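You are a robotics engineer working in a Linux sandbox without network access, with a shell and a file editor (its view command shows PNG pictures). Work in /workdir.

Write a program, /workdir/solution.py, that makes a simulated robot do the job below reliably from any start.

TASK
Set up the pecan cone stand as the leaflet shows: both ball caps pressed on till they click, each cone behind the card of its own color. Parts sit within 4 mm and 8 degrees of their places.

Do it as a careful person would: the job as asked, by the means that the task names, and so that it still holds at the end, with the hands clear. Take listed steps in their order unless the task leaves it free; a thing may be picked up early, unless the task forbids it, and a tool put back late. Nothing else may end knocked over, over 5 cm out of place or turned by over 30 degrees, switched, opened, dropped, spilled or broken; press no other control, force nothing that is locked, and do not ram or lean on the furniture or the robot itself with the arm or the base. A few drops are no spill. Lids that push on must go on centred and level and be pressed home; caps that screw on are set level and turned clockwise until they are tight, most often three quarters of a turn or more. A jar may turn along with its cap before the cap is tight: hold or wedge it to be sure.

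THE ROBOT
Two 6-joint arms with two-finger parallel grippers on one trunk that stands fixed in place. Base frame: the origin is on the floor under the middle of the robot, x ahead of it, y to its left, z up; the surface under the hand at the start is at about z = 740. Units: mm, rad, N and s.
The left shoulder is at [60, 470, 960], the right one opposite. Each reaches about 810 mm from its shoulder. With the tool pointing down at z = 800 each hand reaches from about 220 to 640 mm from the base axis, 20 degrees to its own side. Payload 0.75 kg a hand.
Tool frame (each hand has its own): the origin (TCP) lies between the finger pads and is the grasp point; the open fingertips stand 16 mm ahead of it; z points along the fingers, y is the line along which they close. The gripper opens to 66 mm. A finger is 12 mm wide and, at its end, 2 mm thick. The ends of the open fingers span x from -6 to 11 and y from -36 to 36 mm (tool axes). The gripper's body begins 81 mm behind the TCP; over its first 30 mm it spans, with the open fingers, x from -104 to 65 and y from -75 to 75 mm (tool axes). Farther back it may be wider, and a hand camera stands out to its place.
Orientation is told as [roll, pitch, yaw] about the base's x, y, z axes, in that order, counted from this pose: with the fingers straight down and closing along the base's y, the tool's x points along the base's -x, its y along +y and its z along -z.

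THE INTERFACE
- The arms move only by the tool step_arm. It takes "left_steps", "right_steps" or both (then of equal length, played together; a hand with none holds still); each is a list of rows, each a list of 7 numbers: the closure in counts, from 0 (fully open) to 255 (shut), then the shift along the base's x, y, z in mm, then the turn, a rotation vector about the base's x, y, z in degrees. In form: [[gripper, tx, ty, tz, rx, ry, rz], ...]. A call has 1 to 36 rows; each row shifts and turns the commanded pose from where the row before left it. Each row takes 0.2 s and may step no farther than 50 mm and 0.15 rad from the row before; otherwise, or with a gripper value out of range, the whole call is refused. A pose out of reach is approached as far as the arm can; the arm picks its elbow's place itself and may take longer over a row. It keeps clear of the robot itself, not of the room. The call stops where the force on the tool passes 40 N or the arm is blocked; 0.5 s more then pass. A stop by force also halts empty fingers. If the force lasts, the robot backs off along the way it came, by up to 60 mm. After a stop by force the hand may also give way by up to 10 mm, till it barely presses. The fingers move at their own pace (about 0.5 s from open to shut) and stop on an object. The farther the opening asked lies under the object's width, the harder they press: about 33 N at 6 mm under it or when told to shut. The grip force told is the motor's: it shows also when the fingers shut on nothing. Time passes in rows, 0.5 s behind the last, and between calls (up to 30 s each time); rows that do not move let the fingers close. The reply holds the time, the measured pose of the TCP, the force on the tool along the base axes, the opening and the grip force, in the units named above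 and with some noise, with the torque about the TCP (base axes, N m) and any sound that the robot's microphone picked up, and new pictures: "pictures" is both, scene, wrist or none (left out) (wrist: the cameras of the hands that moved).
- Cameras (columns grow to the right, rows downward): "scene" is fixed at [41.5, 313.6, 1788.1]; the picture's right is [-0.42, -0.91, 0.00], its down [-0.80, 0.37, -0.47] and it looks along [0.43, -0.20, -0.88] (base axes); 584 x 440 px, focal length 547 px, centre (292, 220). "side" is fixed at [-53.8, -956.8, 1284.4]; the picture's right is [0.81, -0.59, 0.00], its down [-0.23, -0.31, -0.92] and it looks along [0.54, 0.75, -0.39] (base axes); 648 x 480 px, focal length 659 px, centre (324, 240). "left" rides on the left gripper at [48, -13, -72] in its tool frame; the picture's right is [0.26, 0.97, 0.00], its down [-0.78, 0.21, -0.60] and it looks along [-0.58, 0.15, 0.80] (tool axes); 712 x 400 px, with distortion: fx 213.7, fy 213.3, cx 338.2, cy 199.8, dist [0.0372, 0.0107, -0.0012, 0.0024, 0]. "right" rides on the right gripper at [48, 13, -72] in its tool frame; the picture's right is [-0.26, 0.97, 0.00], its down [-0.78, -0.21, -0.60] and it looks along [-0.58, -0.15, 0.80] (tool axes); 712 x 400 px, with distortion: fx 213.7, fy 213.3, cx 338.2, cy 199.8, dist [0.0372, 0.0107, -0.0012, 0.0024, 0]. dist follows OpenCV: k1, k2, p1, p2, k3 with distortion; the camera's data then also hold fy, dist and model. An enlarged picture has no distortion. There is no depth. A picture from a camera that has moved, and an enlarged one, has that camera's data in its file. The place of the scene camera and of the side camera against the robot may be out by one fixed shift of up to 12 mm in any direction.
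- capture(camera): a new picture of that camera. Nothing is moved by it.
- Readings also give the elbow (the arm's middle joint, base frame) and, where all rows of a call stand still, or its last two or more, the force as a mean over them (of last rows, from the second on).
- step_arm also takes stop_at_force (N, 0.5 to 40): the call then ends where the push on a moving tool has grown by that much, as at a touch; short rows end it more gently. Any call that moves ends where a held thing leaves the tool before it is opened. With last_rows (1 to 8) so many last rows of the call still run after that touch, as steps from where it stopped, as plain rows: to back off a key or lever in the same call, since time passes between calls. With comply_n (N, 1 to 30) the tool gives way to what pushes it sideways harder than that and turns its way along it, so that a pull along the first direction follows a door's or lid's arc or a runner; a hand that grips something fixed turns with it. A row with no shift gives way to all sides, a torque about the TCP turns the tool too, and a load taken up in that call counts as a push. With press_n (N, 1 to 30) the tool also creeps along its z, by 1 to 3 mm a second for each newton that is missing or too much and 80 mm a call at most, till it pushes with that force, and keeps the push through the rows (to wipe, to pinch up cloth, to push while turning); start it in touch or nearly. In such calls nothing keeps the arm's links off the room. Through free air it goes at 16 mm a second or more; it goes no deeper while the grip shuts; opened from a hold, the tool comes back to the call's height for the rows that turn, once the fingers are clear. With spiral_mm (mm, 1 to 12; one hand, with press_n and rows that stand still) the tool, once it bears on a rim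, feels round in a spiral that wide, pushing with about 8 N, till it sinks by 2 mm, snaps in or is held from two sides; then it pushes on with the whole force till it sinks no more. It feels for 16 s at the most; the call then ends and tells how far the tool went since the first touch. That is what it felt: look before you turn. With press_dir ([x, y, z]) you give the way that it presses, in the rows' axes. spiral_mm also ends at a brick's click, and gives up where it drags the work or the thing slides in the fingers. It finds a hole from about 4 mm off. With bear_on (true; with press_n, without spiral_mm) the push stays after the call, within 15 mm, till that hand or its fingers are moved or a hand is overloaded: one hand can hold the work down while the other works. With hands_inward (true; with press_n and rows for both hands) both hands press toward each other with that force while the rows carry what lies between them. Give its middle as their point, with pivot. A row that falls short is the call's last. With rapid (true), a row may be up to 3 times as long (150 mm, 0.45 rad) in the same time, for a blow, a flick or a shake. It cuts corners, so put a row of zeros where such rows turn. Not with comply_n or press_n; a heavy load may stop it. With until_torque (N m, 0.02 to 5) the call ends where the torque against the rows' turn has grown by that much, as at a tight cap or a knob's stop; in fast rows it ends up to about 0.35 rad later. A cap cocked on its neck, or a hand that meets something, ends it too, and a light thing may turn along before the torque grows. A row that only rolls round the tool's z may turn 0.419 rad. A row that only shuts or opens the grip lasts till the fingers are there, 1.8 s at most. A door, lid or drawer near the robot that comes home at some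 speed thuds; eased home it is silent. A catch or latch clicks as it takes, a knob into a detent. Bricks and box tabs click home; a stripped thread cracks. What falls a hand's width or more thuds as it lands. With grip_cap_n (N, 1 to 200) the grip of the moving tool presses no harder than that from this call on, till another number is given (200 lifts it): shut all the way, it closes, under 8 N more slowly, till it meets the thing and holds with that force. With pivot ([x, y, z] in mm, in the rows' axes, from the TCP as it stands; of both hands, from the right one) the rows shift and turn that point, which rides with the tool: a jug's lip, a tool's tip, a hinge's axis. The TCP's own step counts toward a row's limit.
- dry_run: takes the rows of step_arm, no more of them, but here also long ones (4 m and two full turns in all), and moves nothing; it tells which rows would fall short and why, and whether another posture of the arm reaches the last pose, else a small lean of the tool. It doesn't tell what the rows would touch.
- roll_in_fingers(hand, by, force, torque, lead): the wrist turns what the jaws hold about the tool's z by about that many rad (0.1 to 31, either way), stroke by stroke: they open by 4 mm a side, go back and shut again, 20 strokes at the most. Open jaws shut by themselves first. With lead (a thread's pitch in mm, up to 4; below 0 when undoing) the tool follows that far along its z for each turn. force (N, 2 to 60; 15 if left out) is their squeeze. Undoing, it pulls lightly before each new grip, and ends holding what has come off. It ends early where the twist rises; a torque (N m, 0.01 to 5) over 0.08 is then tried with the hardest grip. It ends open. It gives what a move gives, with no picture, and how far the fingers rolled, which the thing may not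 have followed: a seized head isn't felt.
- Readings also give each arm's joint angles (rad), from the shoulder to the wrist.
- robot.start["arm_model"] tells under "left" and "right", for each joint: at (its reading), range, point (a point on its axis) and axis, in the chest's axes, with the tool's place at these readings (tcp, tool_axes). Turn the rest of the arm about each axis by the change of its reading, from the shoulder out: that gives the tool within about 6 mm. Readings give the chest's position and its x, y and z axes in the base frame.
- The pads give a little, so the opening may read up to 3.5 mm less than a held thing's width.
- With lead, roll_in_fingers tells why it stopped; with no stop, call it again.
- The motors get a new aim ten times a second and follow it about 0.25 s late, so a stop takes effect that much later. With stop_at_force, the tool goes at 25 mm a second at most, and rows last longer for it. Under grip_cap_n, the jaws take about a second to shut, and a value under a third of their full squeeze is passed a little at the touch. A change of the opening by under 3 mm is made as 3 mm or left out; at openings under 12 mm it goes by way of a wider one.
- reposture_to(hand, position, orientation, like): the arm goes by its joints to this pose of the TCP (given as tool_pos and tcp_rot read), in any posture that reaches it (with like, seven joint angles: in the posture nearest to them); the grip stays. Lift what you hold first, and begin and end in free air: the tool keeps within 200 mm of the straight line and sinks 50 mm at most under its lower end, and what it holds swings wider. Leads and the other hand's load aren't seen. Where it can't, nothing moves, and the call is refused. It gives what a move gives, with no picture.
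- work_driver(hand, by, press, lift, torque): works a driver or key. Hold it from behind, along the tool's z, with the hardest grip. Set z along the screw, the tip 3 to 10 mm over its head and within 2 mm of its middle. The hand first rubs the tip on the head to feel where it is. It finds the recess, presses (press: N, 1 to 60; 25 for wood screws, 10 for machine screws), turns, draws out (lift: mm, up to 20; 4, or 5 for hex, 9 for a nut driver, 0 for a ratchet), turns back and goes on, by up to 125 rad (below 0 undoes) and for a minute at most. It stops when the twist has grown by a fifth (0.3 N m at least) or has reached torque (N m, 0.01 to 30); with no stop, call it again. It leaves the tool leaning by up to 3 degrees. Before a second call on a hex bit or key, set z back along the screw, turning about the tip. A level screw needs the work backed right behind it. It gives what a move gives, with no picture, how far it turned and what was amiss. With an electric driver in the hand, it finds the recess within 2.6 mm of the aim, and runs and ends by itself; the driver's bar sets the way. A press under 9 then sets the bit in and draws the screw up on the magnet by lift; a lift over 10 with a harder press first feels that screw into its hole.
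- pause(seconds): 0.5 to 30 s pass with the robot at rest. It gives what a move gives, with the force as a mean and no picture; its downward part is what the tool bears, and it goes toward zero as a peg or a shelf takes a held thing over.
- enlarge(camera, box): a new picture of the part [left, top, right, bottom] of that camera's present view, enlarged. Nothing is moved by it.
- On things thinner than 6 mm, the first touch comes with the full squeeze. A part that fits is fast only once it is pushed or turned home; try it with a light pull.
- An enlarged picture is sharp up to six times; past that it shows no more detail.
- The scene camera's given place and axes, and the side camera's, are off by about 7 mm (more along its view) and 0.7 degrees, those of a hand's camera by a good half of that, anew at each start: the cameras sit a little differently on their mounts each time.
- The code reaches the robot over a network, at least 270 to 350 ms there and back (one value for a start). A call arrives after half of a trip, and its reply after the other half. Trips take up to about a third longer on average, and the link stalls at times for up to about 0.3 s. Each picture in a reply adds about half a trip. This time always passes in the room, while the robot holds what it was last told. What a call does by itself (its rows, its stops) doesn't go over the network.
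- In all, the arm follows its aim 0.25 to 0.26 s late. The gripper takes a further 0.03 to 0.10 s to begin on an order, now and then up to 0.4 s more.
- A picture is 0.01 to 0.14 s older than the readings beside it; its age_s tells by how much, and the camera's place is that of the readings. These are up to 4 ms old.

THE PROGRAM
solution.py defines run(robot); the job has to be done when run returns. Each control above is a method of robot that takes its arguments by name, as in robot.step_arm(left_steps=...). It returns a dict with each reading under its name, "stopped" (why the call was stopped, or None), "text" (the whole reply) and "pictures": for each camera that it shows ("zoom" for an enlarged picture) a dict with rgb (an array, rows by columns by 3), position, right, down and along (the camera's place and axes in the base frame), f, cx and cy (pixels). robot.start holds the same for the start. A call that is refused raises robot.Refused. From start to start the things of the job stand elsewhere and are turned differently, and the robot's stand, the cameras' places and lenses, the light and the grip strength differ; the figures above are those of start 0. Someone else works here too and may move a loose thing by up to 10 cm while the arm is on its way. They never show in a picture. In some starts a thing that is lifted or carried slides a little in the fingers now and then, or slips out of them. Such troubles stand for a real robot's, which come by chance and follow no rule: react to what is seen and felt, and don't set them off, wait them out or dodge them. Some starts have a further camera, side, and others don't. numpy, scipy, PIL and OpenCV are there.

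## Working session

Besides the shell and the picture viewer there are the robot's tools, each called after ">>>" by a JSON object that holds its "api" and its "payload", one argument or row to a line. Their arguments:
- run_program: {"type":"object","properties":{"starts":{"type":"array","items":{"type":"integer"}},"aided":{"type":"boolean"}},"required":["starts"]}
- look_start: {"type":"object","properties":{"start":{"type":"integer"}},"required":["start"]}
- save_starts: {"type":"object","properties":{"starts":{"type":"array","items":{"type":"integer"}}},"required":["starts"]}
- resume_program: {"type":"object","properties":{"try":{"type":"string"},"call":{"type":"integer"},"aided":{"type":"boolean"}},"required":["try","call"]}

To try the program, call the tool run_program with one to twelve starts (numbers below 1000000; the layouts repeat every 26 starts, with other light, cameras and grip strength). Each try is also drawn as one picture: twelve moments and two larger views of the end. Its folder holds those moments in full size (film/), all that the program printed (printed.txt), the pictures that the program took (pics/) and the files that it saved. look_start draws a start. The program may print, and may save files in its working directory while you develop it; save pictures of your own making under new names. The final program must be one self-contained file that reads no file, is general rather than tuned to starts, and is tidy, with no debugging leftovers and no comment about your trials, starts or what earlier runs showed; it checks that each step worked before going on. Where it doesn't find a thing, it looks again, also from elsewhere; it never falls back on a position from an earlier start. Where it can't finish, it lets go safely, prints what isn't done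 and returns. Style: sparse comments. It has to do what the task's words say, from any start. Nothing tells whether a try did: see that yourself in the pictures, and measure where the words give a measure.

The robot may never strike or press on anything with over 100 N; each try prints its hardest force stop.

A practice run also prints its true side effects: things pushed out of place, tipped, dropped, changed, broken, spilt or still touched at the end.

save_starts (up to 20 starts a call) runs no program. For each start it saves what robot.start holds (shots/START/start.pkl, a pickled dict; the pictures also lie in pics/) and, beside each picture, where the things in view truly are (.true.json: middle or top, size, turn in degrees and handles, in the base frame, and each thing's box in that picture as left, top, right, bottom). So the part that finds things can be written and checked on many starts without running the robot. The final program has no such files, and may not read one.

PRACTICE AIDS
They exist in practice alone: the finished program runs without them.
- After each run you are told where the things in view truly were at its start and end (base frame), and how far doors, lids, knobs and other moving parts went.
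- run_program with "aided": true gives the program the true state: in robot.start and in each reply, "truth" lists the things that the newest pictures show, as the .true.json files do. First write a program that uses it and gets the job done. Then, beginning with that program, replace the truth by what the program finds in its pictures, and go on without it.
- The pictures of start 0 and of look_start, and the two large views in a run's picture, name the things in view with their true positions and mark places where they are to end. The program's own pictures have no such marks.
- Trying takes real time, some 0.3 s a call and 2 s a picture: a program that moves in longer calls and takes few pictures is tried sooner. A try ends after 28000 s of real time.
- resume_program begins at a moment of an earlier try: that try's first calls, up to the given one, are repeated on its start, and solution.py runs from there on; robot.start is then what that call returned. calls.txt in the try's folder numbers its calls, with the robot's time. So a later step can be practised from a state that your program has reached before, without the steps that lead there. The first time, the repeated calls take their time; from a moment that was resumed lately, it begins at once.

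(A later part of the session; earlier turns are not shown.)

```bash
cd /workdir && cat src/e_arm.py
```

```text
# ---------------------------------------------------------------- arms

UPPER, FORE, HAND, BEND = 305.94, 300.0, 199.7, 0.1974
LOW, HIGH = np.array([[-2.0, -1.5, 0.42, -2.7, 0.2, -2.98], [2.0, 1.21, 2.9, 2.7, 2.14, 2.98]])
SWEEP = np.array([550, 550, 450, 220, 220, 150])
SIDES = {"left": -1.0, "right": 1.0}
TIP, OPEN = np.array([3.5, 0.0, 16.0]), 66.0

# how far each joint trails its aim (rad): by the weights' levers, by torque (N m), by friction, which grows with the load
SAG = np.array([[0, 0, 0, 0], [-45, -35, -6.4, -0.4], [0, -32.5, -25.5, -12.8],
                [0, 0, -43.4, 5.9], [0, 0, -17.4, -2.5], [0, 0, 0, 6.8]]) / 1000
SOFTNESS = 1 / np.array([60.0, 265, 227, 56, 150, 56])
FRICTION, FRICTION_GROWTH = np.array([2.1, 2, 3.3, 1.4, 2.5, 2.3]) / 1000, np.array([0, 0.62, 0.51, 0, 0, 0])
# how far a joint goes before its friction is taken to have turned, and before it trails steadily
REVERSAL, RUN_UP = np.array([[3, 0.7, 1.5, 4, 3, 4], [9, 8, 24, 8, 12, 8]]) / 1000

# spread of what calibration finds: joint offsets, flex of shoulder and elbow, the camera's mount, height
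ERRORS = np.r_[rad([1.5, 1, 1, 3, 2, 3]), 0.01, 0.01, 4, 4, 6, rad([0.4, 0.4, 0.4]), 2]


def shoulder(side):
    return np.array([60.0, -470.0 * side, 960.0])


def chain(side, q):
    """The tool's pose, the joints' axes, a point on each, and the frames of upper arm and forearm."""
    waist = rz(side * q[0])
    upper, fore = waist @ ry(q[1] + BEND), waist @ ry(q[1] + q[2])
    rolled = fore @ rz(side * q[3])
    R = rolled @ ry(q[4]) @ rz(side * q[5])
    top = shoulder(side)
    elbow = top + upper[:, 2] * UPPER
    wrist = elbow + fore[:, 2] * FORE
    axes = np.array([side * Z, waist[:, 1], waist[:, 1], side * fore[:, 2], rolled[:, 1], side * R[:, 2]])
    points = np.array([top, top, elbow, wrist, wrist, wrist])
    return pose(R, wrist + R[:, 2] * HAND), axes, points, (pose(upper, top), pose(rolled, elbow))


def forward(side, q):
    return chain(side, q)[0]


def jacobian(side, q, pivot):
    _, axes, points, _ = chain(side, q)
    return np.vstack([np.cross(axes, pivot - points).T, axes.T])


def inverse(side, T):
    """Joint angles for one or many poses, with the elbow up and the wrist bent forward; straight if out of reach."""
    x, y, z = np.moveaxis(T[..., :3, 3] - HAND * T[..., :3, 2] - shoulder(side), -1, 0)
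    d = np.clip(np.sqrt(x * x + y * y + z * z), 100, UPPER + FORE - 0.01)
    heading, pitch = np.arctan2(y, x), np.arctan2(np.hypot(x, y), z)
    q1 = pitch - np.arccos((UPPER ** 2 + d * d - FORE ** 2) / (2 * UPPER * d)) - BEND
    pitch = pitch + np.arccos((FORE ** 2 + d * d - UPPER ** 2) / (2 * FORE * d))
    c, s, cp, sp = (f(a)[..., None] for a in (heading, pitch) for f in (np.cos, np.sin))
    ahead, across, up = c * T[..., 0, :3] + s * T[..., 1, :3], c * T[..., 1, :3] - s * T[..., 0, :3], T[..., 2, :3]
    under, along = cp * ahead - sp * up, sp * ahead + cp * up
    return np.stack([side * heading, q1, pitch - q1, side * np.arctan2(across[..., 2], under[..., 2]),
                     np.arccos(np.clip(along[..., 2], -1, 1)), side * np.arctan2(along[..., 1], -along[..., 0])], -1)


def levers(side, q):
    """For each joint, the levers (m) of weights at elbow, wrist, along the tool and beside it."""
    T, axes, points, _ = chain(side, q)
    arms = np.array([points[2] - points[1], points[3] - points[2], 200 * T[:3, 2], 200 * T[:3, 0]])
    carried = np.arange(6)[:, None] <= [1, 2, 5, 5]
    return axes @ np.cross(Z, arms).T * carried / 1000


def body(margin, blur, *solids, pitch=6.0):
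    """A thing without edges to look for, given by convex solids and the room to be kept round it."""
    shape = Shape()
    for corners in solids:
        shape.solid(corners)
    thing = Thing("body", shape=shape.bound(pitch))
    thing.margin, thing.blur = margin, blur
    return thing


def slices(*levels):
    return [(x, y, z) for xs, ys, zs in levels for x in xs for y in ys for z in zs]


def arm_bodies(side):
    """Two fingers, hand, forearm and upper arm."""
    fingers = []
    for s in (1, -1):
        tip, pad = ((-1.5, 8.5), (0, 2 * s), [16]), ((-7, 11.5), (1.5 * s, 8 * s), [0])
        neck, root = ((-21, 19), (5 * s, 22 * s), [-38]), ((-22, 26), (6 * s, 29 * s), (-52, -81))
        fingers.append(body(1.0, 1.5, slices(tip, pad, neck), slices(neck, root), pitch=3.0))
    hand = body(4.0, 3.0, slices(((-24, 24), (-75, 75), (-108, -81))), slices(((-33, 33), (-38, 38), (-215, -95))),
                slices(((36, 64), (13 * side - 13, 13 * side + 13), (-96, -66))),
                slices(((-100, -56), (-23, 23), [-92]), ((-106, -30), (-23, 23), [-112]), ((-70, -30), (-23, 23), [-138])))
    fore = body(12.0, 8.0, slices(((-25, 25), (-25, 25), (0, 190))), slices(((-28, 28), (-38, 38), (190, 325))), pitch=15.0)
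    upper = body(15.0, 10.0, slices(((-85, 30), (-40, 40), (0, 335))), pitch=25.0)
    return fingers + [hand, fore, upper]


class Trouble(Exception):
    """A step didn't go as planned; the thing at hand is then looked for and taken up anew."""


class Arm:
    """One arm. Its true pose T is its reading, put right by the calibration and by the last look."""

    def __init__(self, robot, name):
        self.robot, self.name, self.side = robot, name, SIDES[name]
        self.errors, self.bias = np.zeros(len(ERRORS)), np.zeros(6)
        self.bodies, self.ghosts = arm_bodies(self.side), arm_bodies(self.side)
        self.closure, self.snapped = 0, False
        # the thing in the fingers, its pose in the tool's frame, the kind of hold, and the opening below which it is lost
        self.held, self.grip, self.grips, self.least_width = None, None, None, 0.0
        # for each joint: what it trails beyond the model when it goes back and forth, and the way it last went
        self.trail, self.way = np.zeros((2, 6)), np.zeros(6)
        self.note(robot.start)
        self.mount = inv(forward(self.side, self.q)) @ camera_pose(robot.start["pictures"][name])
        self.aim, self.aim_known = forward(self.side, self.q), False

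    def note(self, reply):
        roll, pitch, yaw = reply[self.name + "_tcp_rot"]
        self.width, self.joints = reply[self.name + "_gripper_width"], list(reply[self.name + "_joint angles"])
        self.load = reply[self.name + "_contact_force"][2]
        self.stand_at(pose(rz(yaw) @ ry(pitch) @ rx(roll) @ DOWN, reply[self.name + "_tool_pos"]))

    def stand_at(self, reading):
        self.q = inverse(self.side, reading)
        self.update()

    def update(self):
        self.T = self.place(self.bodies, self.q, self.width)
        if self.held:
            self.held.T = self.T @ self.grip

    def flexed(self, q, errors):
        q = q + errors[:6]
        q[1:3] += errors[6:8] * (levers(self.side, q)[1:3, :2].sum(1) - [0.4, 0.25]) / 0.25
        return q

    def place(self, bodies, q, width):
        """Puts the bodies where the arm is at these readings; gives the tool's pose."""
        T, _, _, (upper, fore) = chain(self.side, self.flexed(q, self.errors))
        T = twist(self.bias + np.r_[0, 0, self.errors[14], 0, 0, 0], T[:3, 3]) @ T
        for thing, frame in zip(bodies, (T @ at(y=width / 2), T @ at(y=-width / 2), T, fore, upper)):
            thing.T = frame
        return T

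    def camera_on(self, T, errors):
        return T @ twist(errors[8:14], self.mount[:3, 3]) @ self.mount

    def camera_at(self, q, errors):
        return self.camera_on(at(z=errors[14]) @ forward(self.side, self.flexed(q, errors)), errors)

    def solve(self, T):
        """The readings at which the tool is truly at T, or None."""
        q = inverse(self.side, twist(-self.bias - np.r_[0, 0, self.errors[14], 0, 0, 0], T[:3, 3]) @ T)
        if q[2] < BEND + 0.05:
            return None
        q -= self.errors[:6]
        q -= self.flexed(q, self.errors) - q - self.errors[:6]
        return q if (q > LOW).all() and (q < HIGH).all() else None

    def aim_for(self, q, force=np.zeros(3)):
        torque = jacobian(self.side, q, forward(self.side, q)[:3, 3])[:3].T @ force / 1000
        sag = (levers(self.side, q) * SAG).sum(1) + SOFTNESS * torque
        back, forth = self.trail
        return q + sag + self.way * (FRICTION + FRICTION_GROWTH * abs(sag)) + back + (forth - back) * (1 + self.way) / 2

    def play(self, aims):
        """Sends joint aims as rows of the tool's pose."""
        for first in range(0, len(aims), 36):
            rows = []
            for q in aims[first:first + 36]:
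                T = forward(self.side, q)
                step = np.r_[T[:3, 3] - self.aim[:3, 3], deg(rotvec(T[:3, :3] @ self.aim[:3, :3].T))]
                step /= max(1, norm(step[:3]) / 49, norm(step[3:]) / 8.5)
                rows.append([self.closure, *step.tolist()])
                self.aim = pose(rot(rad(step[3:])) @ self.aim[:3, :3], self.aim[:3, 3] + step[:3])
            self.send(rows)

    def send(self, rows, **options):
        self.heed(self.robot.step_arm(**{self.name + "_steps": rows}, **options))

    def heed(self, reply):
        self.note(reply)
        self.snapped |= bool(re.search("heard:.*(snap|click)", reply["text"]))
        if reply["stopped"]:
            self.aim, self.aim_known = forward(self.side, self.q), False
            if "left the tool" in reply["stopped"]:
                self.least_width = np.inf
        if self.has_dropped:
            raise Trouble(f"the {self.held} slipped out of the {self.name} hand")
        if reply["stopped"]:
            raise Trouble(f"the {self.name} arm was stopped")

    @property
    def has_dropped(self):
        return self.held is not None and self.width < self.least_width

    def reset_aim(self):
        """Tells the robot outright where to aim, since the sum of many rows drifts; in free air only."""
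        if not self.aim_known:
            self.way[:] = 0
        aim = self.aim if self.aim_known else forward(self.side, self.aim_for(self.q))
        angles = Rotation.from_matrix(aim[:3, :3] @ DOWN).as_euler("xyz").tolist()
        with suppress(self.robot.Refused):
            reply = self.robot.reposture_to(hand=self.name, position=aim[:3, 3].tolist(), orientation=angles, like=self.joints)
            self.aim, self.aim_known = aim, True
            self.heed(reply)

    def follow(self, path, learn=0.0):
        """Runs through joint readings, and learns that share of what the joints still lack at the end."""
        aims, before = [], self.q
        for q in path:
            self.way = np.clip(self.way + (q - before) / REVERSAL, -1, 1)
            aims.append(self.aim_for(q))
            before = q
        self.play(aims + aims[-1:])
        shares = learn * (0.65 + 0.35 * np.outer([-1, 1], self.way))
        self.trail = np.clip(self.trail + shares * (path[-1] - self.q), -0.012, 0.012)

    def sweep(self, route, speed=38.0):
        """Goes through joint readings, by straight lines in the joints' space."""
        path = []
        for a, b in zip(route, route[1:]):
            rows = max(norm((b - a) * SWEEP), 315 * norm(b - a)) / speed
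            if rows > 0.05:
                path += [a + (b - a) * t for t in eased(rows)]
        self.follow(path or route[-1:])

    def straight(self, A, B, speed):
        """Joint readings along the line from A to B at speed mm a row, or None beyond the reach."""
        xi = untwist(B @ inv(A), A[:3, 3])
        path = [self.solve(between(A, B, t)) for t in eased(max(norm(xi[:3]), 300 * norm(xi[3:])) / speed)]
        if any(q is None for q in path) or abs(np.diff([path[0]] + path, axis=0)).max() > 1:
            return None
        return path

    def move(self, *poses, speed=15.0):
        paths = [self.straight(A, B, speed) for A, B in zip((self.T,) + poses, poses)]
        if None in paths:
            raise Trouble(f"out of the {self.name} arm's reach")
        self.follow(sum(paths, []))

    def descend(self, T, onward, learn):
        """Comes down to T in free air. Each joint takes a run-up, so that its friction is as on the way onward."""
        goals = [self.solve(goal) for goal in (raised(self.T, 5), raised(T, 11), T, raised(T, -onward))]
        if any(q is None for q in goals):
            raise Trouble(f"out of the {self.name} arm's reach")
        up, top, q, end = goals
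        way = np.where(end - q > -0.2 * REVERSAL, 1, -1)
        top = q - way * np.maximum(way * (q - top), RUN_UP)
        there = [up + (top - up) * t for t in eased(norm((top - up) * SWEEP) / 14 + 0.01)]
        self.follow([up] + there + [top + (q - top) * t for t in (0, 0, 0.3, 0.6, 0.85, 1)], learn)

    def push(self, *forces):
        """Bears down where the tool stands, with one force (N) after the other."""
        self.way = np.sign(np.linalg.solve(jacobian(self.side, self.q, self.T[:3, 3]), -np.eye(6)[2])) * [0, 1, 1, 0, 0, 0]
        self.play([self.aim_for(self.q, -force * Z) for force in forces])

    def hold(self, thing, grip):
        """Takes it that the thing sits in the fingers at grip, but may have slid along the pads."""
        self.held, self.grip, tool = thing, grip, inv(grip)
        thing.sit(self, grip, spread((1.0, 0.4, 1.0), (0.7, 1.5, 0.5), tool[:3, :3]), apply(tool, TIP))
        self.update()

    def miss(self, T, points):
        """How far points that ride with the tool are from where they would be with the tool at T."""
        return apply(T, points) - apply(self.T, points)

    def set_fingers(self, width, force=200):
        self.closure = int(np.clip(round((OPEN - width) / 0.2588), 0, 255))
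        self.send([[self.closure, 0, 0, 0, 0, 0, 0]] * (3 if force > 100 else 7), grip_cap_n=force)


def eased(rows):
    """Shares of a way of so many full rows, with a gentle start and end."""
    n = int(np.ceil(rows)) + (2 if rows > 1 else 0)
    steps = np.minimum(np.minimum(np.arange(n) + 1, n - np.arange(n) - 0.3) / 2.2, 1) if n > 1 else np.ones(1)
    return np.cumsum(steps) / steps.sum()
```

```bash
cd /workdir && cat src/g_motion.py
```

```text
# ---------------------------------------------------------------- getting about

PLATFORM = 172
CALIBRATION_VIEWS = (((420, -300, 960), 0, 0, 0), ((430, -250, 960), 90, 0, 0), ((430, -250, 960), -70, 0, 0),
                     ((450, -120, 960), -30, 30, 50), ((330, -120, 950), 50, 0, 0), ((400, -80, 950), 50, 35, 50),
                     ((300, -100, 950), 140, 20, 50), ((330, -330, 980), 20, 35, 30), ((400, -200, 960), 30, 30, 80),
                     ((380, -150, 980), -20, 15, 0), ((450, -200, 990), 110, 25, 20), ((350, -220, 970), 60, 40, 30))


def pointing(position, yaw=0.0, lean=0.0, toward=0.0):
    """A tool pose: fingers down, turned by yaw, then leaning toward a heading; in degrees."""
    return pose(rot(rz(rad(toward)) @ -Y * rad(lean)) @ rz(rad(yaw)) @ DOWN, position)


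def grown_way(start, goal, clear):
    """A way through the joints' space, found by growing a tree of clear moves from either end; or None."""
    rng = np.random.default_rng(0)
    trees = [[start]], [[goal]]
    nearest = lambda tree, q: min(tree, key=lambda way: norm((way[-1] - q) * SWEEP))
    for k in range(1200):
        toward = start + (goal - start) * rng.random(6) + rng.normal(size=6) * 0.45 - [0, 0.4, 0, 0, 0, 0]
        toward = np.clip(toward, LOW + 0.05, HIGH - 0.05)
        way = nearest(trees[k % 2], toward)
        q = way[-1] + (toward - way[-1]) * min(1, rng.uniform(30, 150) / norm((toward - way[-1]) * SWEEP))
        if clear(way[-1], q):
            trees[k % 2].append(way + [q])
            rest = nearest(trees[1 - k % 2], q)
            if clear(q, rest[-1]):
                way = (way + [q] + rest[::-1])[::-1 if k % 2 else 1]
                short = way[:1]
                while len(way) > 1:
                    way = way[next(i for i in range(len(way) - 1, 0, -1) if i == 1 or clear(way[0], way[i])):]
                    short.append(way[0])
                return short
    return None


class Cell(Scene):
    """The scene, with ways through it for the arms."""

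    def __init__(self, robot):
        super().__init__(robot)
        self.table = body(0.0, 0.0, slices(((0, 1200), (-1200, 900), (600, TABLE))), pitch=5000)
        # the robot's own platform, and what lies to both sides of the work
        self.bounds = [body(margin, 0.0, slices(limits), pitch=5000) for margin, limits in (
            (5.0, ((-300, PLATFORM), (-700, 700), (600, 835))), (-20.0, ((-300, 1200), (590, 900), (600, 2000))),
            (5.0, ((200, 1200), (-1200, -590), (600, 860))))]
        self.parks = {}

    def other(self, arm):
        return next(a for a in self.arms.values() if a is not arm)

    def room(self, arm, q, width, others, limit, load=None):
        """The least room, beyond their margins, between others and the arm at q with a load (shape and grip)."""
        T = arm.place(arm.ghosts, q, width)
        moving = arm.ghosts + ([Thing("load", T=T @ load[1], shape=load[0])] if load else [])
        apart = norm(np.array([m.middle for m in moving])[:, None] - [o.middle for o in others], axis=2)
        apart -= np.add.outer([m.shape.radius for m in moving], [o.shape.radius for o in others])
        for i, k in zip(*np.nonzero(apart < limit + 30)):
            margin = moving[i].margin + others[k].margin
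            limit = min(limit, gap(moving[i], others[k], limit + margin) - margin)
        return limit

    def obstacles(self, *without):
        return [t for t in self.things if t not in without] + self.bounds + [self.table]

    def above(self, arm, q, height, inward=0):
        """The readings with the tool raised from where it is at q, and drawn in toward the shoulder."""
        T = arm.place(arm.ghosts, q, arm.width)
        T[2, 3] = max(T[2, 3], height)
        toward = unit((shoulder(arm.side) - T[:3, 3]) * [1, 1, 0])
        ways = (arm.solve(pose(p=toward * d) @ T) for d in range(inward, inward + 200, 20))
        return next((way for way in ways if way is not None), q)

    def route(self, arm, goal, apart):
        """Joint readings to pass through on a clear way to goal, or None; there the arms are so far apart."""
        load = arm.held and (arm.held.shape, arm.grip)
        others = self.obstacles(arm.held) + self.other(arm).bodies
        room = lambda q, limit: self.room(arm, q, arm.width, others, limit, load)
        if self.room(arm, goal, arm.width, self.other(arm).bodies, apart, load) < apart:
            return None
        ends = [(q, room(q, 25)) for q in (arm.q, goal)]

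        @cache
        def clear(a, b):
            a, b = np.array(a), np.array(b)
            length, gone = norm((b - a) * SWEEP), 0
            while gone < length:
                q = a + (b - a) * gone / length
                need = min(20, *(min(r - 2, 10) + 0.08 * norm((q - end) * SWEEP) for end, r in ends))
                spare = room(q, need + 40) - need
                if spare < 0:
                    return False
                gone += spare + max(need, 5) * 0.7
            return True

        options = [[arm.q, goal]]
        for height in (830, 880, 930, 990, 1050, 1110):
            a, b = (self.above(arm, q, height) for q in (arm.q, goal))
            for inward in (0, 100, 200):
                via = [self.above(arm, q, height, inward) for q in (arm.q, goal)]
                options += [[arm.q, via[0], goal], [arm.q, via[1], goal], [arm.q, *via, goal], [arm.q, a, *via, b, goal]]
        for option in sorted(options, key=lambda o: norm(np.diff(o, axis=0) * SWEEP, axis=1).sum()):
            if all(clear(tuple(a), tuple(b)) for a, b in zip(option, option[1:])):
                return option
        return grown_way(arm.q, goal, lambda a, b: clear(tuple(a), tuple(b))) if apart < 10 else None

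    def travel(self, arm, T, giving_way=True):
        """Takes the tool to T by a clear way; the other arm makes room if it has to."""
        if not arm.aim_known:
            arm.reset_aim()
        far = norm(T[:3, 3] - arm.T[:3, 3]) > 80
        if far:
            arm.bias = np.zeros(6)
            arm.update()
        goal = arm.solve(T)
        if goal is None:
            raise Trouble(f"out of the {arm.name} arm's reach")
        route = self.route(arm, goal, 30 if giving_way else 2)
        if route is None and giving_way:
            self.park(self.other(arm))
            route = self.route(arm, goal, 2)
        if route is None:
            raise Trouble(f"no clear way for the {arm.name} arm")
        arm.sweep(route)
        if far:
            arm.reset_aim()

    def park(self, arm):
        self.travel(arm, self.parks[arm.name], giving_way=False)

    def parking_places(self, arm):
        """Poses out of the way, those first that hide least of the table from the fixed cameras."""
        P = WORK_MIDDLE + np.c_[np.mgrid[-280:281:40, -480:481:40].reshape(2, -1).T, np.zeros(15 * 25)]
        places = []
        for heading in (-70, -40, -10, 20, 50) if arm.side > 0 else (-5, -25, -45):
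            T = pointing(shoulder(arm.side) + rz(rad(heading)) @ [270, 0, 110], heading)
            arm.place(arm.ghosts, arm.solve(T), OPEN)
            hidden = sum((~in_sight(eye[:3, 3], P, arm.ghosts)).mean() * (1 if name == "scene" else 0.3)
                         for name, eye in self.fixed.items())
            places.append((hidden + 0.0002 * arm.side * heading, T))
        return [T for _, T in sorted(places, key=lambda place: place[0])]

    def overview(self, camera):
        views = [self.snap(camera, round_about(np.array([500, y, TABLE]), (260, 200))) for y in (300, 20, -270)]
        for view in views:
            view.doubt = (12.0, 0.5)
        return views

    def survey(self):
        """Finds the kit, and calibrates the cameras and the arms on it."""
        places = {name: self.parking_places(arm) for name, arm in self.arms.items()}
        views = []
        for turn in (1, 0):
            self.parks = {name: some[0 if turn else -1] for name, some in places.items()}
            for name, arm in self.arms.items():
                self.travel(arm, self.parks[name])
            views += self.overview("scene")
            self.gather(views[-3:])
            if len(self.lost) < 4:
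                break
        if len(self.lost) > 9:
            raise Trouble("the kit isn't to be seen")
        self.parks = {name: some[0] for name, some in places.items()}
        views = self.calibrate(views)
        self.find_edge(views)
        for thing in [t for t in self.things if t.on is None]:
            traces = [Trace(view, self.family(thing), self.things) for view in views]
            if max(quality([trace], thing) * (len(trace) > 10) for trace in traces) < 0.6 or support(traces) < 0.4:
                self.lose(thing, fallen=False)
        self.gather(views)
        self.look_about([view for view in views if view.camera in self.fixed])
        return True

    def look_about(self, views, turn=0):
        """Searches the table for lost parts with the hands' cameras, first where such a part last was."""
        wanted = lambda: [group[0] for group in self.lost if group[0].kind != "leaflet"]
        spots = [np.array([x, y, TABLE]) for x in (340, 520, 700) for y in (-390, -130, 130, 390)]
        spots += [np.r_[thing.middle[:2], TABLE] for thing in wanted() if thing.fallen]
        taken = []
        while wanted() and spots:
            spot = spots.pop(np.argmin([norm(spot - wanted()[0].middle) for spot in spots]))
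            arm = self.arms["left" if spot[1] > 0 else "right"]
            ahead = unit((spot - shoulder(arm.side)) * [1, 1, 0])
            heading = deg(np.arctan2(ahead[1], ahead[0]))
            lean = np.clip((norm(spot - shoulder(arm.side)) - 420) / 10, 0, 30)
            with suppress(Trouble):
                if not arm.held:
                    arm.set_fingers(OPEN)
                self.travel(arm, pointing(spot - (40 + 5 * lean) * ahead + 240 * Z, heading + turn, lean, heading))
                close = self.snap(arm.name, round_about(spot, 150))
                self.fit([close], {})
                taken.append(close)
                self.gather([close, *(view for view in views if view.inside(view.project(spot)[0]))], spot, (160, 190))
        for group in [group for group in self.lost if group[0].fallen and group[0].shape.lines and taken]:
            sure, T = detect_askew(taken + views, group, self.things)
            if sure > 0.85:
                self.find_at(group, T, taken)

    def calibrate(self, views):
        fits = {name: Calibration(arm) for name, arm in self.arms.items()}
        freedoms = [*fits.values(), Freedom(self.things, sliding(15, 0.8), WORK_MIDDLE)]
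        freedoms += [self.freedom(thing, 5) for thing in self.things if thing.on is None]
        marks = [t for t in self.things if t.kind != "leaflet"]
        freedoms.append(Freedom(views, spread(9, 0.7), views[0].eye))
        traces = [Trace(view, marks) for view in views]
        doubt = refine(traces, freedoms, (5, 4, 3))
        for k, (name, arm) in enumerate(self.arms.items()):
            fit, own = fits[name], slice(k * len(ERRORS), (k + 1) * len(ERRORS))
            for (x, y, z), yaw, lean, toward in CALIBRATION_VIEWS:
                if len(fit.readings) == 8:
                    break
                try:
                    self.travel(arm, pointing((x, y if arm.side > 0 else 80 - y, z), arm.side * yaw, lean, arm.side * toward))
                except Trouble:
                    continue
                view = self.snap(name, apply(self.lens(name).T, [(-100, -93, 100), (110, 30, 100)]))
                J, expected = fit.slopes(arm.q), view.T
                S = J @ doubt[own, own] @ J.T + spread(2.5, 0.5) ** 2 + spread((12, 12, 0), 0) ** 2 * (not fit.readings)
                free = Freedom([view] + view.screens, 1.3 * np.linalg.cholesky(S), view.eye)
                search([Trace(view, marks)], free, 1500)
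                trace = Trace(view, marks)
                refine([trace], [free], (5, 4, 3, 2))
                if support([trace]) > 0.55:
                    eye = expected[:3, 3]
                    freedoms.append(Freedom([view], spread(0.4, 0.08), eye, untwist(view.T @ inv(expected), eye)))
                    fit.readings[view] = arm.q
                    traces.append(trace)
                    doubt = refine(traces, freedoms, (3, 2))
            self.park(arm)
            if len(fit.readings) < 5:
                raise Trouble(f"the {name} arm couldn't be calibrated")
        for camera in self.fixed.keys() - {"scene"}:
            some = [Trace(view, marks) for view in self.overview(camera)]
            free = Freedom([trace.view for trace in some], spread(10, 0.7), self.fixed[camera][:3, 3])
            search(some, free, 1500)
            refine(some, [free], (5, 4, 3, 2))
            if support(some) > 0.6:
                freedoms.append(free)
                traces += some
        views = [trace.view for trace in traces]
        refine([Trace(view, marks) for view in views], freedoms, (3, 2, 2))
        self.fixed = {view.camera: view.T for view in views if view.camera in self.fixed}
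        return views
```

```bash
cd /workdir && cat src/h_plan.py
```

```text
# ---------------------------------------------------------------- holds

def pinch(point, closing, approach):
    R = np.column_stack([np.cross(closing, approach), closing, approach])
    return pose(R, point - R @ TIP)


class Grips:
    """The ways to hold a kind of thing, as tool poses in its frame; turns leave the thing looking the same."""

    def __init__(self, kind, closing, width, opening, rise, points, leans, turns=1, past=0.0, force=200, ups=(Z,)):
        self.closing, self.width, self.opening, self.rise, self.force = closing, width, opening, rise, force
        self.turns = np.array([at(yaw=2 * np.pi * k / turns) for k in range(turns)])
        hand, thing = arm_bodies(1)[2], Thing(kind)
        half = thing.shape.box_half @ abs(ups[0])
        # to get hold of something very thin, the fingertips have to go on down till they touch what it lies on
        self.sink = 3.3 * (half < 2)
        poses, costs = [], []
        for (point, cost), up, lean, sense in product(points, ups, rad(leans), (1, -1)):
            approach = rot(closing * lean) @ -up
            lift = 5 * abs(np.sin(lean)) * ((point - thing.shape.middle) @ up + half < 4)
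            hand.T = pinch(point + past * approach + lift * up, sense * closing, approach)
            if gap(hand, thing, 10) > 6:
                poses.append(hand.T)
                costs.append(cost + 0.6 * lean ** 2)
        self.poses, self.costs = np.array(poses), np.array(costs)


def both_ways(most, step):
    return np.arange(-most, most + 1, step)


LIFTS = {
    "board": Grips("board", X, 10, 22, 50, [((0, 5, 66), 0), ((0, 25, 88), 0.3), ((0, -20, 66), 0.3)], both_ways(50, 10)),
    "shelf": Grips("shelf", Y, 54, 66, 30, [((x, 0, 2.5), abs(x) / 12) for x in (-18, 0, 18)], both_ways(40, 10), turns=2),
    "cap": Grips("cap", Y, 23.6, 36, 35, [((0, 0, 10.9), 0)], range(0, 51, 10), turns=24, past=4),
    "cone": Grips("cone", Y, 41, 58, 40, [((0, 0, 95), 0)], range(20, 111, 10), turns=24, past=5, force=12),
    "post": Grips("post", Y, 18, 32, 40, [((0, 0, 60), 0)], range(0, 91, 10), turns=24, past=5),
    "sign": Grips("sign", Y, 16, 34, 35, [((x, 0, 26), abs(x) / 40) for x in (-50, -25, 0, 25, 50)], both_ways(60, 15)),
    "card": Grips("card", Y, 2, 14, 25, [((0, 0, 35), 0)], both_ways(30, 10))}
# a sign that stands far off and across the arms' way is taken with the hand leaning over it, which tips it into the fingers
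FAR_OFF = Grips("sign", Y, 16, 50, 35, [((x, 0, 26), abs(x) / 30) for x in both_ways(100, 25)], both_ways(60, 15))
TIPS = [twist(np.r_[0, 4 * np.sin(angle), 0, angle * X], 26 * Z) for angle in rad(both_ways(55, 10))]
LIFTS["sign"].turns = FAR_OFF.turns = LIFTS["shelf"].turns
# what has toppled is taken by its edges or its pegs
EDGES = {
    "board": [Grips("board", Y, 58, 66, 35, [((0, 35, 95), 0)], both_ways(45, 15), past=2.5, ups=(X, -X)),
              Grips("board", Y, 8, 24, 35, [((0, -36, 97), 1), ((0, 36, 125), 1.5)], both_ways(45, 15), past=2.5, ups=(X, -X))],
    "sign": [Grips("sign", Z, 44, 60, 35, [((x, 0, 22), abs(x) / 60) for x in (-50, 0, 50)], both_ways(45, 15), past=3, ups=(Y,))],
    "card": [Grips("card", X, 56, 66, 25, [((0, 1.5, 16), 0)], both_ways(20, 10), force=8, ups=(Y,))]}
SLIDES = {
    "base": Grips("base", X, 10.4, 17.5, 35, [((u, v, 9), abs(v) / 200) for u in (-122.8, 122.8) for v in (-36, 0, 62)],
                  both_ways(45, 15)),
    "shelf": Grips("shelf", X, 37.5, 53, 30, [((u, 0, 3), 0) for u in (-34, 34)], both_ways(30, 15)),
    "sign": Grips("sign", Y, 16, 40, 35, [((x, 0, 24), abs(x) / 200) for x in (-112, -70, 70, 112)], both_ways(60, 15))}
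# further holds, good enough to get a thing out from among others
SPARE = {"shelf": [Grips("shelf", Y, 54, 66, 30, [((x, 0, 2.5), abs(x) / 50) for x in both_ways(24, 12)], both_ways(60, 15)),
                   SLIDES["shelf"]]}


def toppled(thing):
    return thing.rest > 0 and thing.kind in EDGES


def lifts(thing):
    return EDGES[thing.kind] if toppled(thing) else [LIFTS[thing.kind]]


def strain(arm, poses, holds):
    """How near to their limits each hold on a thing at each pose brings the joints; infinite beyond them."""
    strains = []
    for some in np.array_split(poses, len(poses) // 300 + 1):
        q = inverse(arm.side, some[:, None] @ holds) - arm.errors[:6]
        spare = np.minimum(q - LOW, HIGH - q)
        strains.append(np.where(spare.min(-1) > 0.04, 6 * (np.maximum(0.4 - spare, 0) ** 2).sum(-1), np.inf))
    return np.vstack(strains)


class Stances:
    """What it costs an arm to hold a thing at each of many poses, by grip and turn; room is checked on demand."""

    def __init__(self, cell, arm, thing, poses, grips, rise, extra=0.0, slant=0.3):
        self.cell, self.arm, self.thing, self.poses, self.grips, self.rise = cell, arm, thing, np.array(poses), grips, rise
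        self.holds = grips.turns[None] @ grips.poses[:, None]
        tools = self.poses[0] @ self.holds
        fit = (abs(tools[..., 2, 1]) <= slant) & (tools[..., 2, 2] < 0.2)
        self.cost = np.full((len(poses),) + fit.shape, np.inf)
        self.cost[:, fit] = sum(strain(arm, raised(self.poses, height), self.holds[fit]) for height in (0, rise + 8)) / 2
        self.cost += 0.5 * (tools[..., 2, 1] / slant) ** 2
        self.cost += np.reshape(extra, (-1, 1, 1)) + grips.costs[:, None] / 2
        self.best, self.checked = self.cost.min(2), set()

    def hold(self, p, g):
        return self.holds[g, self.cost[p, g].argmin()]

    def confirm(self, p, g):
        """Whether the best turn for this pose and grip is known to have room; else its cost is put right."""
        key = p, g, self.cost[p, g].argmin()
        if key in self.checked:
            return True
        self.checked.add(key)
        self.cost[key] += self.cell.crowding(self.arm, self.thing, self.poses[p] @ self.holds[key[1:]], self.grips, self.rise)
        self.best[p, g] = self.cost[p, g].min()
        return False

    def least(self):
        """The cost of the best stance that has room."""
        while self.best.min() < np.inf and not self.confirm(*np.unravel_index(self.best.argmin(), self.best.shape)):
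            pass
        return self.best.min()


def resting(x, y, yaw, level=TABLE):
    """Many poses on a level."""
    T = np.zeros(np.shape(x) + (4, 4)) + at(z=level)
    T[..., 0, 0], T[..., 0, 1], T[..., 0, 3] = np.cos(yaw), -np.sin(yaw), x
    T[..., 1, 0], T[..., 1, 1], T[..., 1, 3] = np.sin(yaw), np.cos(yaw), y
    return T


def footprint(thing, poses):
    """For many poses of a thing, points that cover what it takes up of the table."""
    P = np.vstack(thing.shape.corners)
    outline = P[ConvexHull(apply(poses[0], P)[:, :2]).vertices]
    rim = np.vstack([np.linspace(a, b, int(norm(b - a) / 14) + 1, endpoint=False)
                     for a, b in zip(outline, np.roll(outline, 1, 0))])
    P = np.vstack([rim[::k] * share + outline.mean(0) * (1 - share) for k, share in ((1, 1), (2, 0.7), (3, 0.4), (9, 0.1))])
    return P @ poses[:, :2, :3].transpose(0, 2, 1) + poses[:, None, :2, 3]


def floor_room(prints, things):
    """The least distance on the table between each footprint and the things."""
    free = np.ones((600, 400), np.uint8)
    cells = lambda P: np.round((P + [0, 900]) / 3).astype(np.int32)
    for thing in things:
        for corners in thing.shape.corners:
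            cv2.fillConvexPoly(free, cv2.convexHull(cells(apply(thing.T, corners)[:, :2])), 0)
    cell = np.clip(cells(prints), 0, [399, 599])
    return 3 * np.minimum(cv2.distanceTransform(free, cv2.DIST_L2, 5), 99)[cell[..., 1], cell[..., 0]].min(-1)


# ---------------------------------------------------------------- plans

class Planner(Cell):
    """Works out which arm takes a thing how, and where it goes next."""

    def __init__(self, robot):
        super().__init__(robot)
        # tool poses at which something went wrong in the present step
        self.setbacks = []

    def crowding(self, arm, thing, tool, grips, rise):
        """What the lack of room for the open hand costs at a tool pose and above it, and what a setback there does."""
        others, room = self.obstacles(thing)[:-1], 12.0
        least = -2.5 * (thing is arm.held)
        for height in (0, rise / 2, rise):
            q = arm.solve(raised(tool, height))
            if q is None:
                return np.inf
            room = self.room(arm, q, grips.opening, others, room)
            if room < least or any(gap(part, self.table, 20) < spare for part, spare in zip(arm.ghosts, (-2, -2, 4, 12))):
                return np.inf
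        again = sum(norm(untwist(tool @ inv(T), T[:3, 3]) * [1, 1, 0.2, 100, 100, 100]) < 14 for T in self.setbacks)
        return (1 - room / 12) ** 2 + 0.8 * again

    def stances(self, thing, poses, grips=None, rise=0.0, extra=0.0, slant=0.3):
        grips = grips or LIFTS[thing.kind]
        return [Stances(self, arm, thing, poses, grips, max(rise, grips.rise), extra, slant) for arm in self.arms.values()]

    def direct(self, starts, ends):
        """The cheapest carry by one arm: cost, arm, hold, and the pose of the thing at its end."""
        for _ in range(3000):
            costs = np.array([a.best[0] + b.best for a, b in zip(starts, ends)])
            k, p, g = np.unravel_index(costs.argmin(), costs.shape)
            if costs[k, p, g] == np.inf:
                break
            if starts[k].confirm(0, g) and ends[k].confirm(p, g):
                return costs[k, p, g], starts[k].arm, starts[k].hold(0, g), ends[k].poses[p]
        return np.inf, None, None, None

    def by_table(self, starts, stops, ends):
        """The cheapest carry to a stop from which another carry leads to the end; given like a direct one."""
        for _ in range(3000):
            first, second = (np.hstack([a.best[0] + b.best for a, b in zip(some, stops)]) for some in (starts, ends))
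            costs = first.min(1) + second.min(1)
            p = costs.argmin()
            if costs[p] == np.inf:
                break
            (k, g), (j, h) = (divmod(leg[p].argmin(), leg.shape[1] // 2) for leg in (first, second))
            if starts[k].confirm(0, g) and ends[j].confirm(0, h) and stops[k].confirm(p, g) and stops[j].confirm(p, h):
                return costs[p], starts[k].arm, starts[k].hold(0, g), stops[k].poses[p]
        return np.inf, None, None, None

    def by_hand(self, thing, starts, ends):
        """The cheapest way from hand to hand: cost, giver, its hold, the pose of the thing, and the holds of both."""
        x, y, z, yaw = np.mgrid[290:400:50, -140:61:100, 1010:1071:60, 0:360:30].reshape(4, -1)
        poses = resting(x, y, rad(yaw)) @ pose(between(UPRIGHT, RESTS[thing.kind][thing.rest][0], 0.5 * toppled(thing))[:3, :3])
        poses[:, 2, 3] = z
        given, taken = copy(starts[0].grips), copy(ends[0].grips)
        given.turns = taken.turns = given.turns[:1]
        aloft = lambda some, grips: some.best[0] + Stances(self, some.arm, thing, poses, grips, 10,
                                                           slant=0.8 if toppled(thing) else 0.3).best
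        costs = np.array([aloft(starts[k], given)[:, :, None] + aloft(ends[1 - k], taken)[:, None] for k in (0, 1)])
        tips = [grips.poses[:, :3, :3] @ TIP + grips.poses[:, :3, 3] for grips in (given, taken)]
        costs[..., norm(tips[0][:, None] - tips[1], axis=2) < 40 * (not toppled(thing))] = np.inf
        for _ in range(1500):
            k, p, g, h = np.unravel_index(costs.argmin(), costs.shape)
            if costs[k, p, g, h] == np.inf:
                break
            for some, index, part in ((starts[k], g, costs[k, :, g]), (ends[1 - k], h, costs[k, :, :, h])):
                before = some.best[0, index]
                if not some.confirm(0, index):
                    part += some.best[0, index] - before
                    break
            else:
                giver, taker, holds = starts[k].arm, ends[1 - k].arm, (given.poses[g], taken.poses[h])
                others, load = self.obstacles(thing), (thing.shape, inv(holds[0]))
                for away, before in ((0, 0), (0, 45), (60, 0)):
                    q, other = giver.solve(backed(poses[p] @ holds[0], away)), taker.solve(backed(poses[p] @ holds[1], before))
                    if q is None or other is None:
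                        break
                    hands = self.hand_at(giver, q, given.width), self.hand_at(taker, other, taken.opening)
                    if min(gap(a, b, 15) for a, b in product(*hands)) < 15:
                        costs[:, :, g, h] = np.inf
                        break
                    if min(self.room(taker, other, taken.opening, giver.ghosts + others, 5),
                           self.room(giver, q, given.opening, others, 5, load)) < 5:
                        break
                else:
                    return costs[k, p, g, h], giver, starts[k].hold(0, g), poses[p], holds
                costs[k, p, g, h] = np.inf
        return np.inf, None, None, None, None

    def hand_at(self, arm, q, width):
        arm.place(arm.ghosts, q, width)
        return arm.ghosts[:3]

    def starts(self, thing, grips=None):
        return self.stances(thing, [thing.T], grips, slant=0.8 if thing.fallen else 0.3)

    def stops(self, thing, grips=None, keep_clear=()):
        poses, extra = self.free_spots(thing, keep_clear)
        return self.stances(thing, poses, grips, extra=extra)

    def free_spots(self, thing, keep_clear=()):
        """Poses in which a thing can be laid down on the table, or a shelf on the other one, and what each costs."""
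        rest, period = RESTS[thing.kind][thing.rest * toppled(thing)]
        x, y, yaw = np.mgrid[int(self.edge):660:18, -440:507:22, 0:period:15].reshape(3, -1)
        poses = resting(x, y, rad(yaw)) @ rest
        prints = footprint(thing, poses)
        room = floor_room(prints, self.obstacles(*self.family(thing))[:-1] + list(keep_clear))
        extra = np.where(room > 14, (np.maximum(45 - room, 0) / 30) ** 2, np.inf)
        extra += np.where(prints[..., 0].min(1) > self.edge + 6, 0, np.inf)
        extra += norm(poses[:, :2, 3] - thing.T[:2, 3], axis=1) / 1500
        for other in self.all("shelf") * (thing.kind == "shelf"):
            if other is not thing and self.family(other) == [other] and other.on is None:
                # set off to one side, so that the fingers can't catch both
                tops = np.array([other.T @ at(y=y, z=10) for y in (-11, 11)])
                clear = floor_room(footprint(thing, tops), keep_clear) > 10
                poses, extra = np.vstack([poses, tops]), np.r_[extra, np.where(clear, -1.0, np.inf)]
        pick = np.argsort(extra)[:min(np.isfinite(extra).sum(), 2500)]
        if not len(pick):
            raise Trouble(f"there is no room to lay the {thing} down")
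        return poses[pick], extra[pick]

    def way_over_table(self, thing, worth, movable=()):
        """Poses through which a thing can be slid to where worth, a cost of poses, is least."""
        here = np.r_[thing.T[:2, 3], yaw_of(thing.T)]
        steps = np.mgrid[-24:5, -16:17, 0:36]
        nodes = steps.reshape(3, -1).T * [15, 15, rad(10)] + here
        poses = resting(*nodes.T)
        start = np.flatnonzero(~steps.any(0).ravel())[0]
        prints = footprint(thing, poses)
        room = floor_room(prints, self.obstacles(thing, *movable)[:-1])
        toll = 1 + (np.maximum(28 - room, 0) / 8) ** 2
        for other in movable:
            toll += {"shelf": 0.3, "cap": 1.0}.get(other.kind, 4.0) * (floor_room(prints, [other]) < 14)
        free = np.flatnonzero((room >= min(9, room[start] - 1)) & (nodes[:, 0] >= min(self.edge + 60, here[0])))
        holds = SLIDES[thing.kind].poses
        holdable = np.zeros((len(nodes), 2 * len(holds)), bool)
        holdable[free] = np.hstack([np.isfinite(strain(arm, poses[free], holds)) for arm in self.arms.values()])
        links = []
        for step in np.delete(np.mgrid[-1:2, -1:2, -1:2].reshape(3, -1).T, 13, 0):
            ahead = np.ravel_multi_index((np.array(np.unravel_index(free, steps.shape[1:])).T + step).T, steps.shape[1:],
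                                         mode=("clip", "clip", "wrap"))
            ok = (holdable[free] & holdable[ahead]).any(1) & (ahead != free)
            links.append(np.c_[free, ahead, 0.02 * norm(step) * (toll[free] + toll[ahead]) / 2][ok])
        a, b, length = np.vstack(links).T
        graph = csr_array((length, (a.astype(np.int32), b.astype(np.int32))), shape=(len(nodes),) * 2)
        costs, before = dijkstra(graph, indices=start, return_predecessors=True)
        reached = np.isfinite(costs)
        costs[reached] += worth(poses[reached]) + 0.15 * toll[reached]
        costs[start] -= 0.3
        way = [costs.argmin()]
        if costs[way[0]] == np.inf:
            return None
        while way[0] != start:
            way.insert(0, before[way[0]])
        return poses[way]
```

```bash
cd /workdir && cat src/i_skill.py
```

```text
# ---------------------------------------------------------------- handling

# how far the hand may run ahead of a thing that it slides
LEAD = np.array([7, 7, 0, 0, 0, rad(5)])


def surroundings(thing, margin):
    P = apply(thing.T, np.vstack(thing.shape.corners))
    return np.array(slices(np.c_[P.min(0) - margin, P.max(0) + margin]))


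class Handler(Planner):
    """Takes things up, passes them on, slides them and lays them down."""

    def sight(self, cameras, P, focus):
        for thing, sure in zip(focus, self.look(cameras, P, focus)):
            if sure < 0.45:
                raise Trouble(f"the {thing} isn't to be seen where it should be")

    def line_up(self, arm, target, points, tolerance, onward=10, look=None):
        """Brings points that ride with the tool over their places; look, on the way, puts the target right."""
        for attempt in range(6):
            arm.descend(target(), onward, (0.7, 0.45, 0.33)[min(attempt, 2)])
            miss = arm.miss(target(), points)
            if look and attempt == 0:
                look()
            elif norm(miss[:, :2], axis=1).max() < tolerance * (1 + 0.2 * attempt) and abs(miss[:, 2]).max() < 1.5:
                return

    def grasp(self, arm, thing, hold, grips):
        arm.set_fingers(grips.opening)
        above = lambda: raised(thing.T @ hold, grips.rise)
        self.travel(arm, above())
        close = self.snap(arm.name, np.vstack([round_about(apply(thing.T @ hold, TIP), 65), surroundings(thing, 25)]))
        sure, = self.fit([close], {thing: 5})
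        for moved in self.review([close] + [self.snap(camera, round_about(thing.middle, 210)) for camera in self.fixed], thing):
            raise Trouble(f"the {moved} isn't where it was")
        if sure < 0.45:
            raise Trouble(f"the {thing} isn't to be seen where it should be")
        goal = aim = raised(thing.T @ hold, -grips.sink)
        leeway = 1.7 if thing.kind == "sign" else 1.0
        for tolerance in (2.2, 3, 4):
            self.line_up(arm, above, [TIP], leeway, grips.rise)
            arm.move(aim, speed=8)
            miss = arm.miss(goal, TIP)
            if norm(miss) < tolerance * leeway:
                return self.shut_on(arm, thing, hold, grips)
            if norm(miss) > 7 * leeway:
                break
            aim = at(*np.clip(0.7 * miss, -2.5, 2.5)) @ goal
            arm.move(above(), speed=10)
        raise Trouble(f"the fingers don't get down round the {thing}")

    def shut_on(self, arm, thing, hold, grips):
        if arm.load > 8 and not grips.sink:
            arm.move(raised(arm.T, 1.5))
        slip = untwist(inv(arm.T) @ thing.T @ hold, TIP) * [1, 0, 1, 0, 1, 0]
        arm.set_fingers(0, grips.force)
        if not -4.5 < arm.width - grips.width < 3:
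            raise Trouble(f"the fingers missed the {thing}")
        arm.grips, arm.least_width = grips, 0.7 * arm.width - 0.2
        arm.hold(thing, twist(slip, TIP) @ inv(hold))

    def take(self, arm, thing, hold, grips, tip=UPRIGHT):
        thing.berths = [thing.T]
        self.grasp(arm, thing, tip @ hold, grips)
        arm.hold(thing, arm.grip @ tip)
        arm.move(raised(arm.T, 13), speed=4)
        arm.move(raised(arm.T, grips.rise - 10), speed=10)

    def let_go(self, arm):
        arm.held = None
        arm.set_fingers(arm.grips.opening)
        arm.move(raised(arm.T, arm.grips.rise), speed=10)

    def shift(self, thing, grips, plan):
        """Takes a thing to the stop that a plan gives, if there is one; tells whether there was."""
        cost, arm, hold, stop = plan
        if cost < np.inf:
            self.take(arm, thing, hold, grips)
            self.lay(arm, stop)
        return cost < np.inf

    def best_stance(self, arm, poses, rise, extra=0.0):
        """Of these poses for the held thing and of the turns that leave it looking the same, takes the handiest."""
        grips = copy(arm.grips)
        grips.poses, grips.costs = inv(arm.grip)[None], np.zeros(1)
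        stances = Stances(self, arm, arm.held, poses, grips, max(rise, grips.rise), extra)
        if stances.least() == np.inf:
            raise Trouble(f"the {arm.held} sits awkwardly in the fingers")
        p = stances.best.argmin()
        arm.hold(arm.held, inv(stances.hold(p, 0)))
        return poses[p]

    def watch_held(self, arm, P, others=(), play=3):
        self.sight([arm.name, *self.fixed], P, {arm.held: play, **{t: play for t in others}})

    def lay(self, arm, T):
        thing = arm.held
        self.best_stance(arm, [T], 0)
        tool = lambda height: raised(T, height) @ inv(arm.grip)
        self.travel(arm, tool(25))
        P = surroundings(Thing(thing.kind, T=T), 35)
        self.watch_held(arm, P)
        self.line_up(arm, lambda: tool(12), [TIP], 2.0)
        arm.move(tool(-2), speed=4)
        thing.T, thing.on = T, None
        for under in self.all(thing.kind):
            if norm(T[:3, 3] - raised(under.T, 10)[:3, 3]) < 15 and T[2, 3] > under.T[2, 3] + 5:
                thing.sit(under, inv(under.T) @ raised(at(*T[:2, 3], TABLE, yaw_of(T)), 10), sliding(1.5, 0.8))
        self.let_go(arm)
        self.sight([arm.name], P, {thing: 5})

    def back_off(self, arm):
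        """Gets a hand clear of what it was working on; it keeps what it has lifted."""
        thing = arm.held
        if arm.has_dropped:
            self.lose(thing)
            arm.held = None
        elif thing and thing.kind in SLIDES and thing.T[2, 3] < TABLE + 4:
            thing.T, thing.on, arm.held = at(*thing.T[:2, 3], TABLE, yaw_of(thing.T)), None, None
        if arm.closure == 255 and not arm.held:
            arm.set_fingers(arm.width + 8)
        if arm.T[2, 3] < 1000:
            arm.sweep([arm.q, self.above(arm, arm.q, arm.T[2, 3] + 45)], speed=8)

    def recover(self, attempt):
        """Gets both hands out of the way, and looks where everything is."""
        arms = sorted(self.arms.values(), key=lambda arm: arm.held is not None)
        for arm in arms:
            self.back_off(arm)
        for arm in 2 * arms:
            with suppress(Trouble):
                if arm.has_dropped:
                    self.back_off(arm)
                self.park(arm)
        views = [view for camera in self.fixed for view in self.overview(camera)]
        turn = (0, 70, -70)[attempt % 3]
        self.gather(views)
        self.look_about(views, turn)
        if self.review(views):
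            self.gather(views)
            self.look_about(views, turn)

    def relay(self, thing, starts, ends, tip=UPRIGHT):
        """Takes a thing up and hands it to the other arm, if that gets it to its end; tells whether it does."""
        cost, arm, hold, meeting, holds = self.by_hand(thing, starts, ends)
        if cost < np.inf:
            self.take(arm, thing, hold, starts[0].grips, tip)
            self.hand_over(arm, meeting, holds)
        return cost < np.inf

    def hand_over(self, giver, T, holds):
        """Takes the held thing to T, where the other hand takes it over."""
        thing, taker, grips = giver.held, self.other(giver), giver.grips
        given, taken = holds
        turn = min(grips.turns, key=lambda turn: norm(turn @ inv(giver.grip) - given))
        giver.hold(thing, giver.grip @ inv(turn))
        self.travel(giver, T @ inv(giver.grip))
        taker.set_fingers(LIFTS[thing.kind].opening)
        before = lambda: backed(thing.T @ taken, 45)
        self.travel(taker, before(), giving_way=False)
        P = round_about(thing.middle, 130)
        self.sight([taker.name, giver.name], P, {thing: 3})
        self.line_up(taker, before, [TIP], 1.5)
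        taker.move(thing.T @ taken, speed=8)
        self.shut_on(taker, thing, taken, LIFTS[thing.kind])
        giver.held, thing.rest = None, 0
        giver.set_fingers(grips.opening)
        giver.move(backed(giver.T, 60), speed=12)
        self.park(giver)

    def slide(self, thing, way):
        """Slides a thing along as much of the way as one hold allows; tells whether there is one."""
        grips = SLIDES[thing.kind]
        options = self.stances(thing, way, grips)
        while True:
            costs = np.array([stances.best for stances in options])
            lasting = np.isfinite(costs.cumsum(1))
            gains = np.where(lasting, 1 - 0.25 * np.minimum(costs, 3), 0).sum(1)
            k, g = np.unravel_index(gains.argmax(), gains.shape)
            count = lasting[k, :, g].sum()
            if count < 2:
                return False
            if all(options[k].confirm(p, g) for p in range(count)):
                break
        arm = options[k].arm
        self.grasp(arm, thing, grips.poses[g], grips)
        lead = np.zeros(6)
        for first in range(1, count, 3):
            part = way[first:min(first + 3, count)]
            arm.move(*(twist(lead, T[:3, 3]) @ T @ inv(arm.grip) for T in part), speed=8)
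            self.set_level(arm, thing)
            lead = np.clip(0.5 * lead + 0.7 * untwist(part[-1] @ inv(thing.T), thing.T[:3, 3]), -LEAD, LEAD)
        arm.move(arm.T)
        thing.on = None
        self.let_go(arm)
        self.sight([arm.name, "scene"], surroundings(thing, 20), {thing: 5})
        return True

    def set_level(self, arm, thing):
        """Looks where a thing has got to that is held but lies on the table."""
        thing.T, thing.on, arm.held = at(*thing.T[:2, 3], TABLE, yaw_of(thing.T)), None, None
        self.sight([arm.name, "scene"], surroundings(thing, 20), {thing: 10})
        arm.hold(thing, inv(arm.T) @ thing.T)
```

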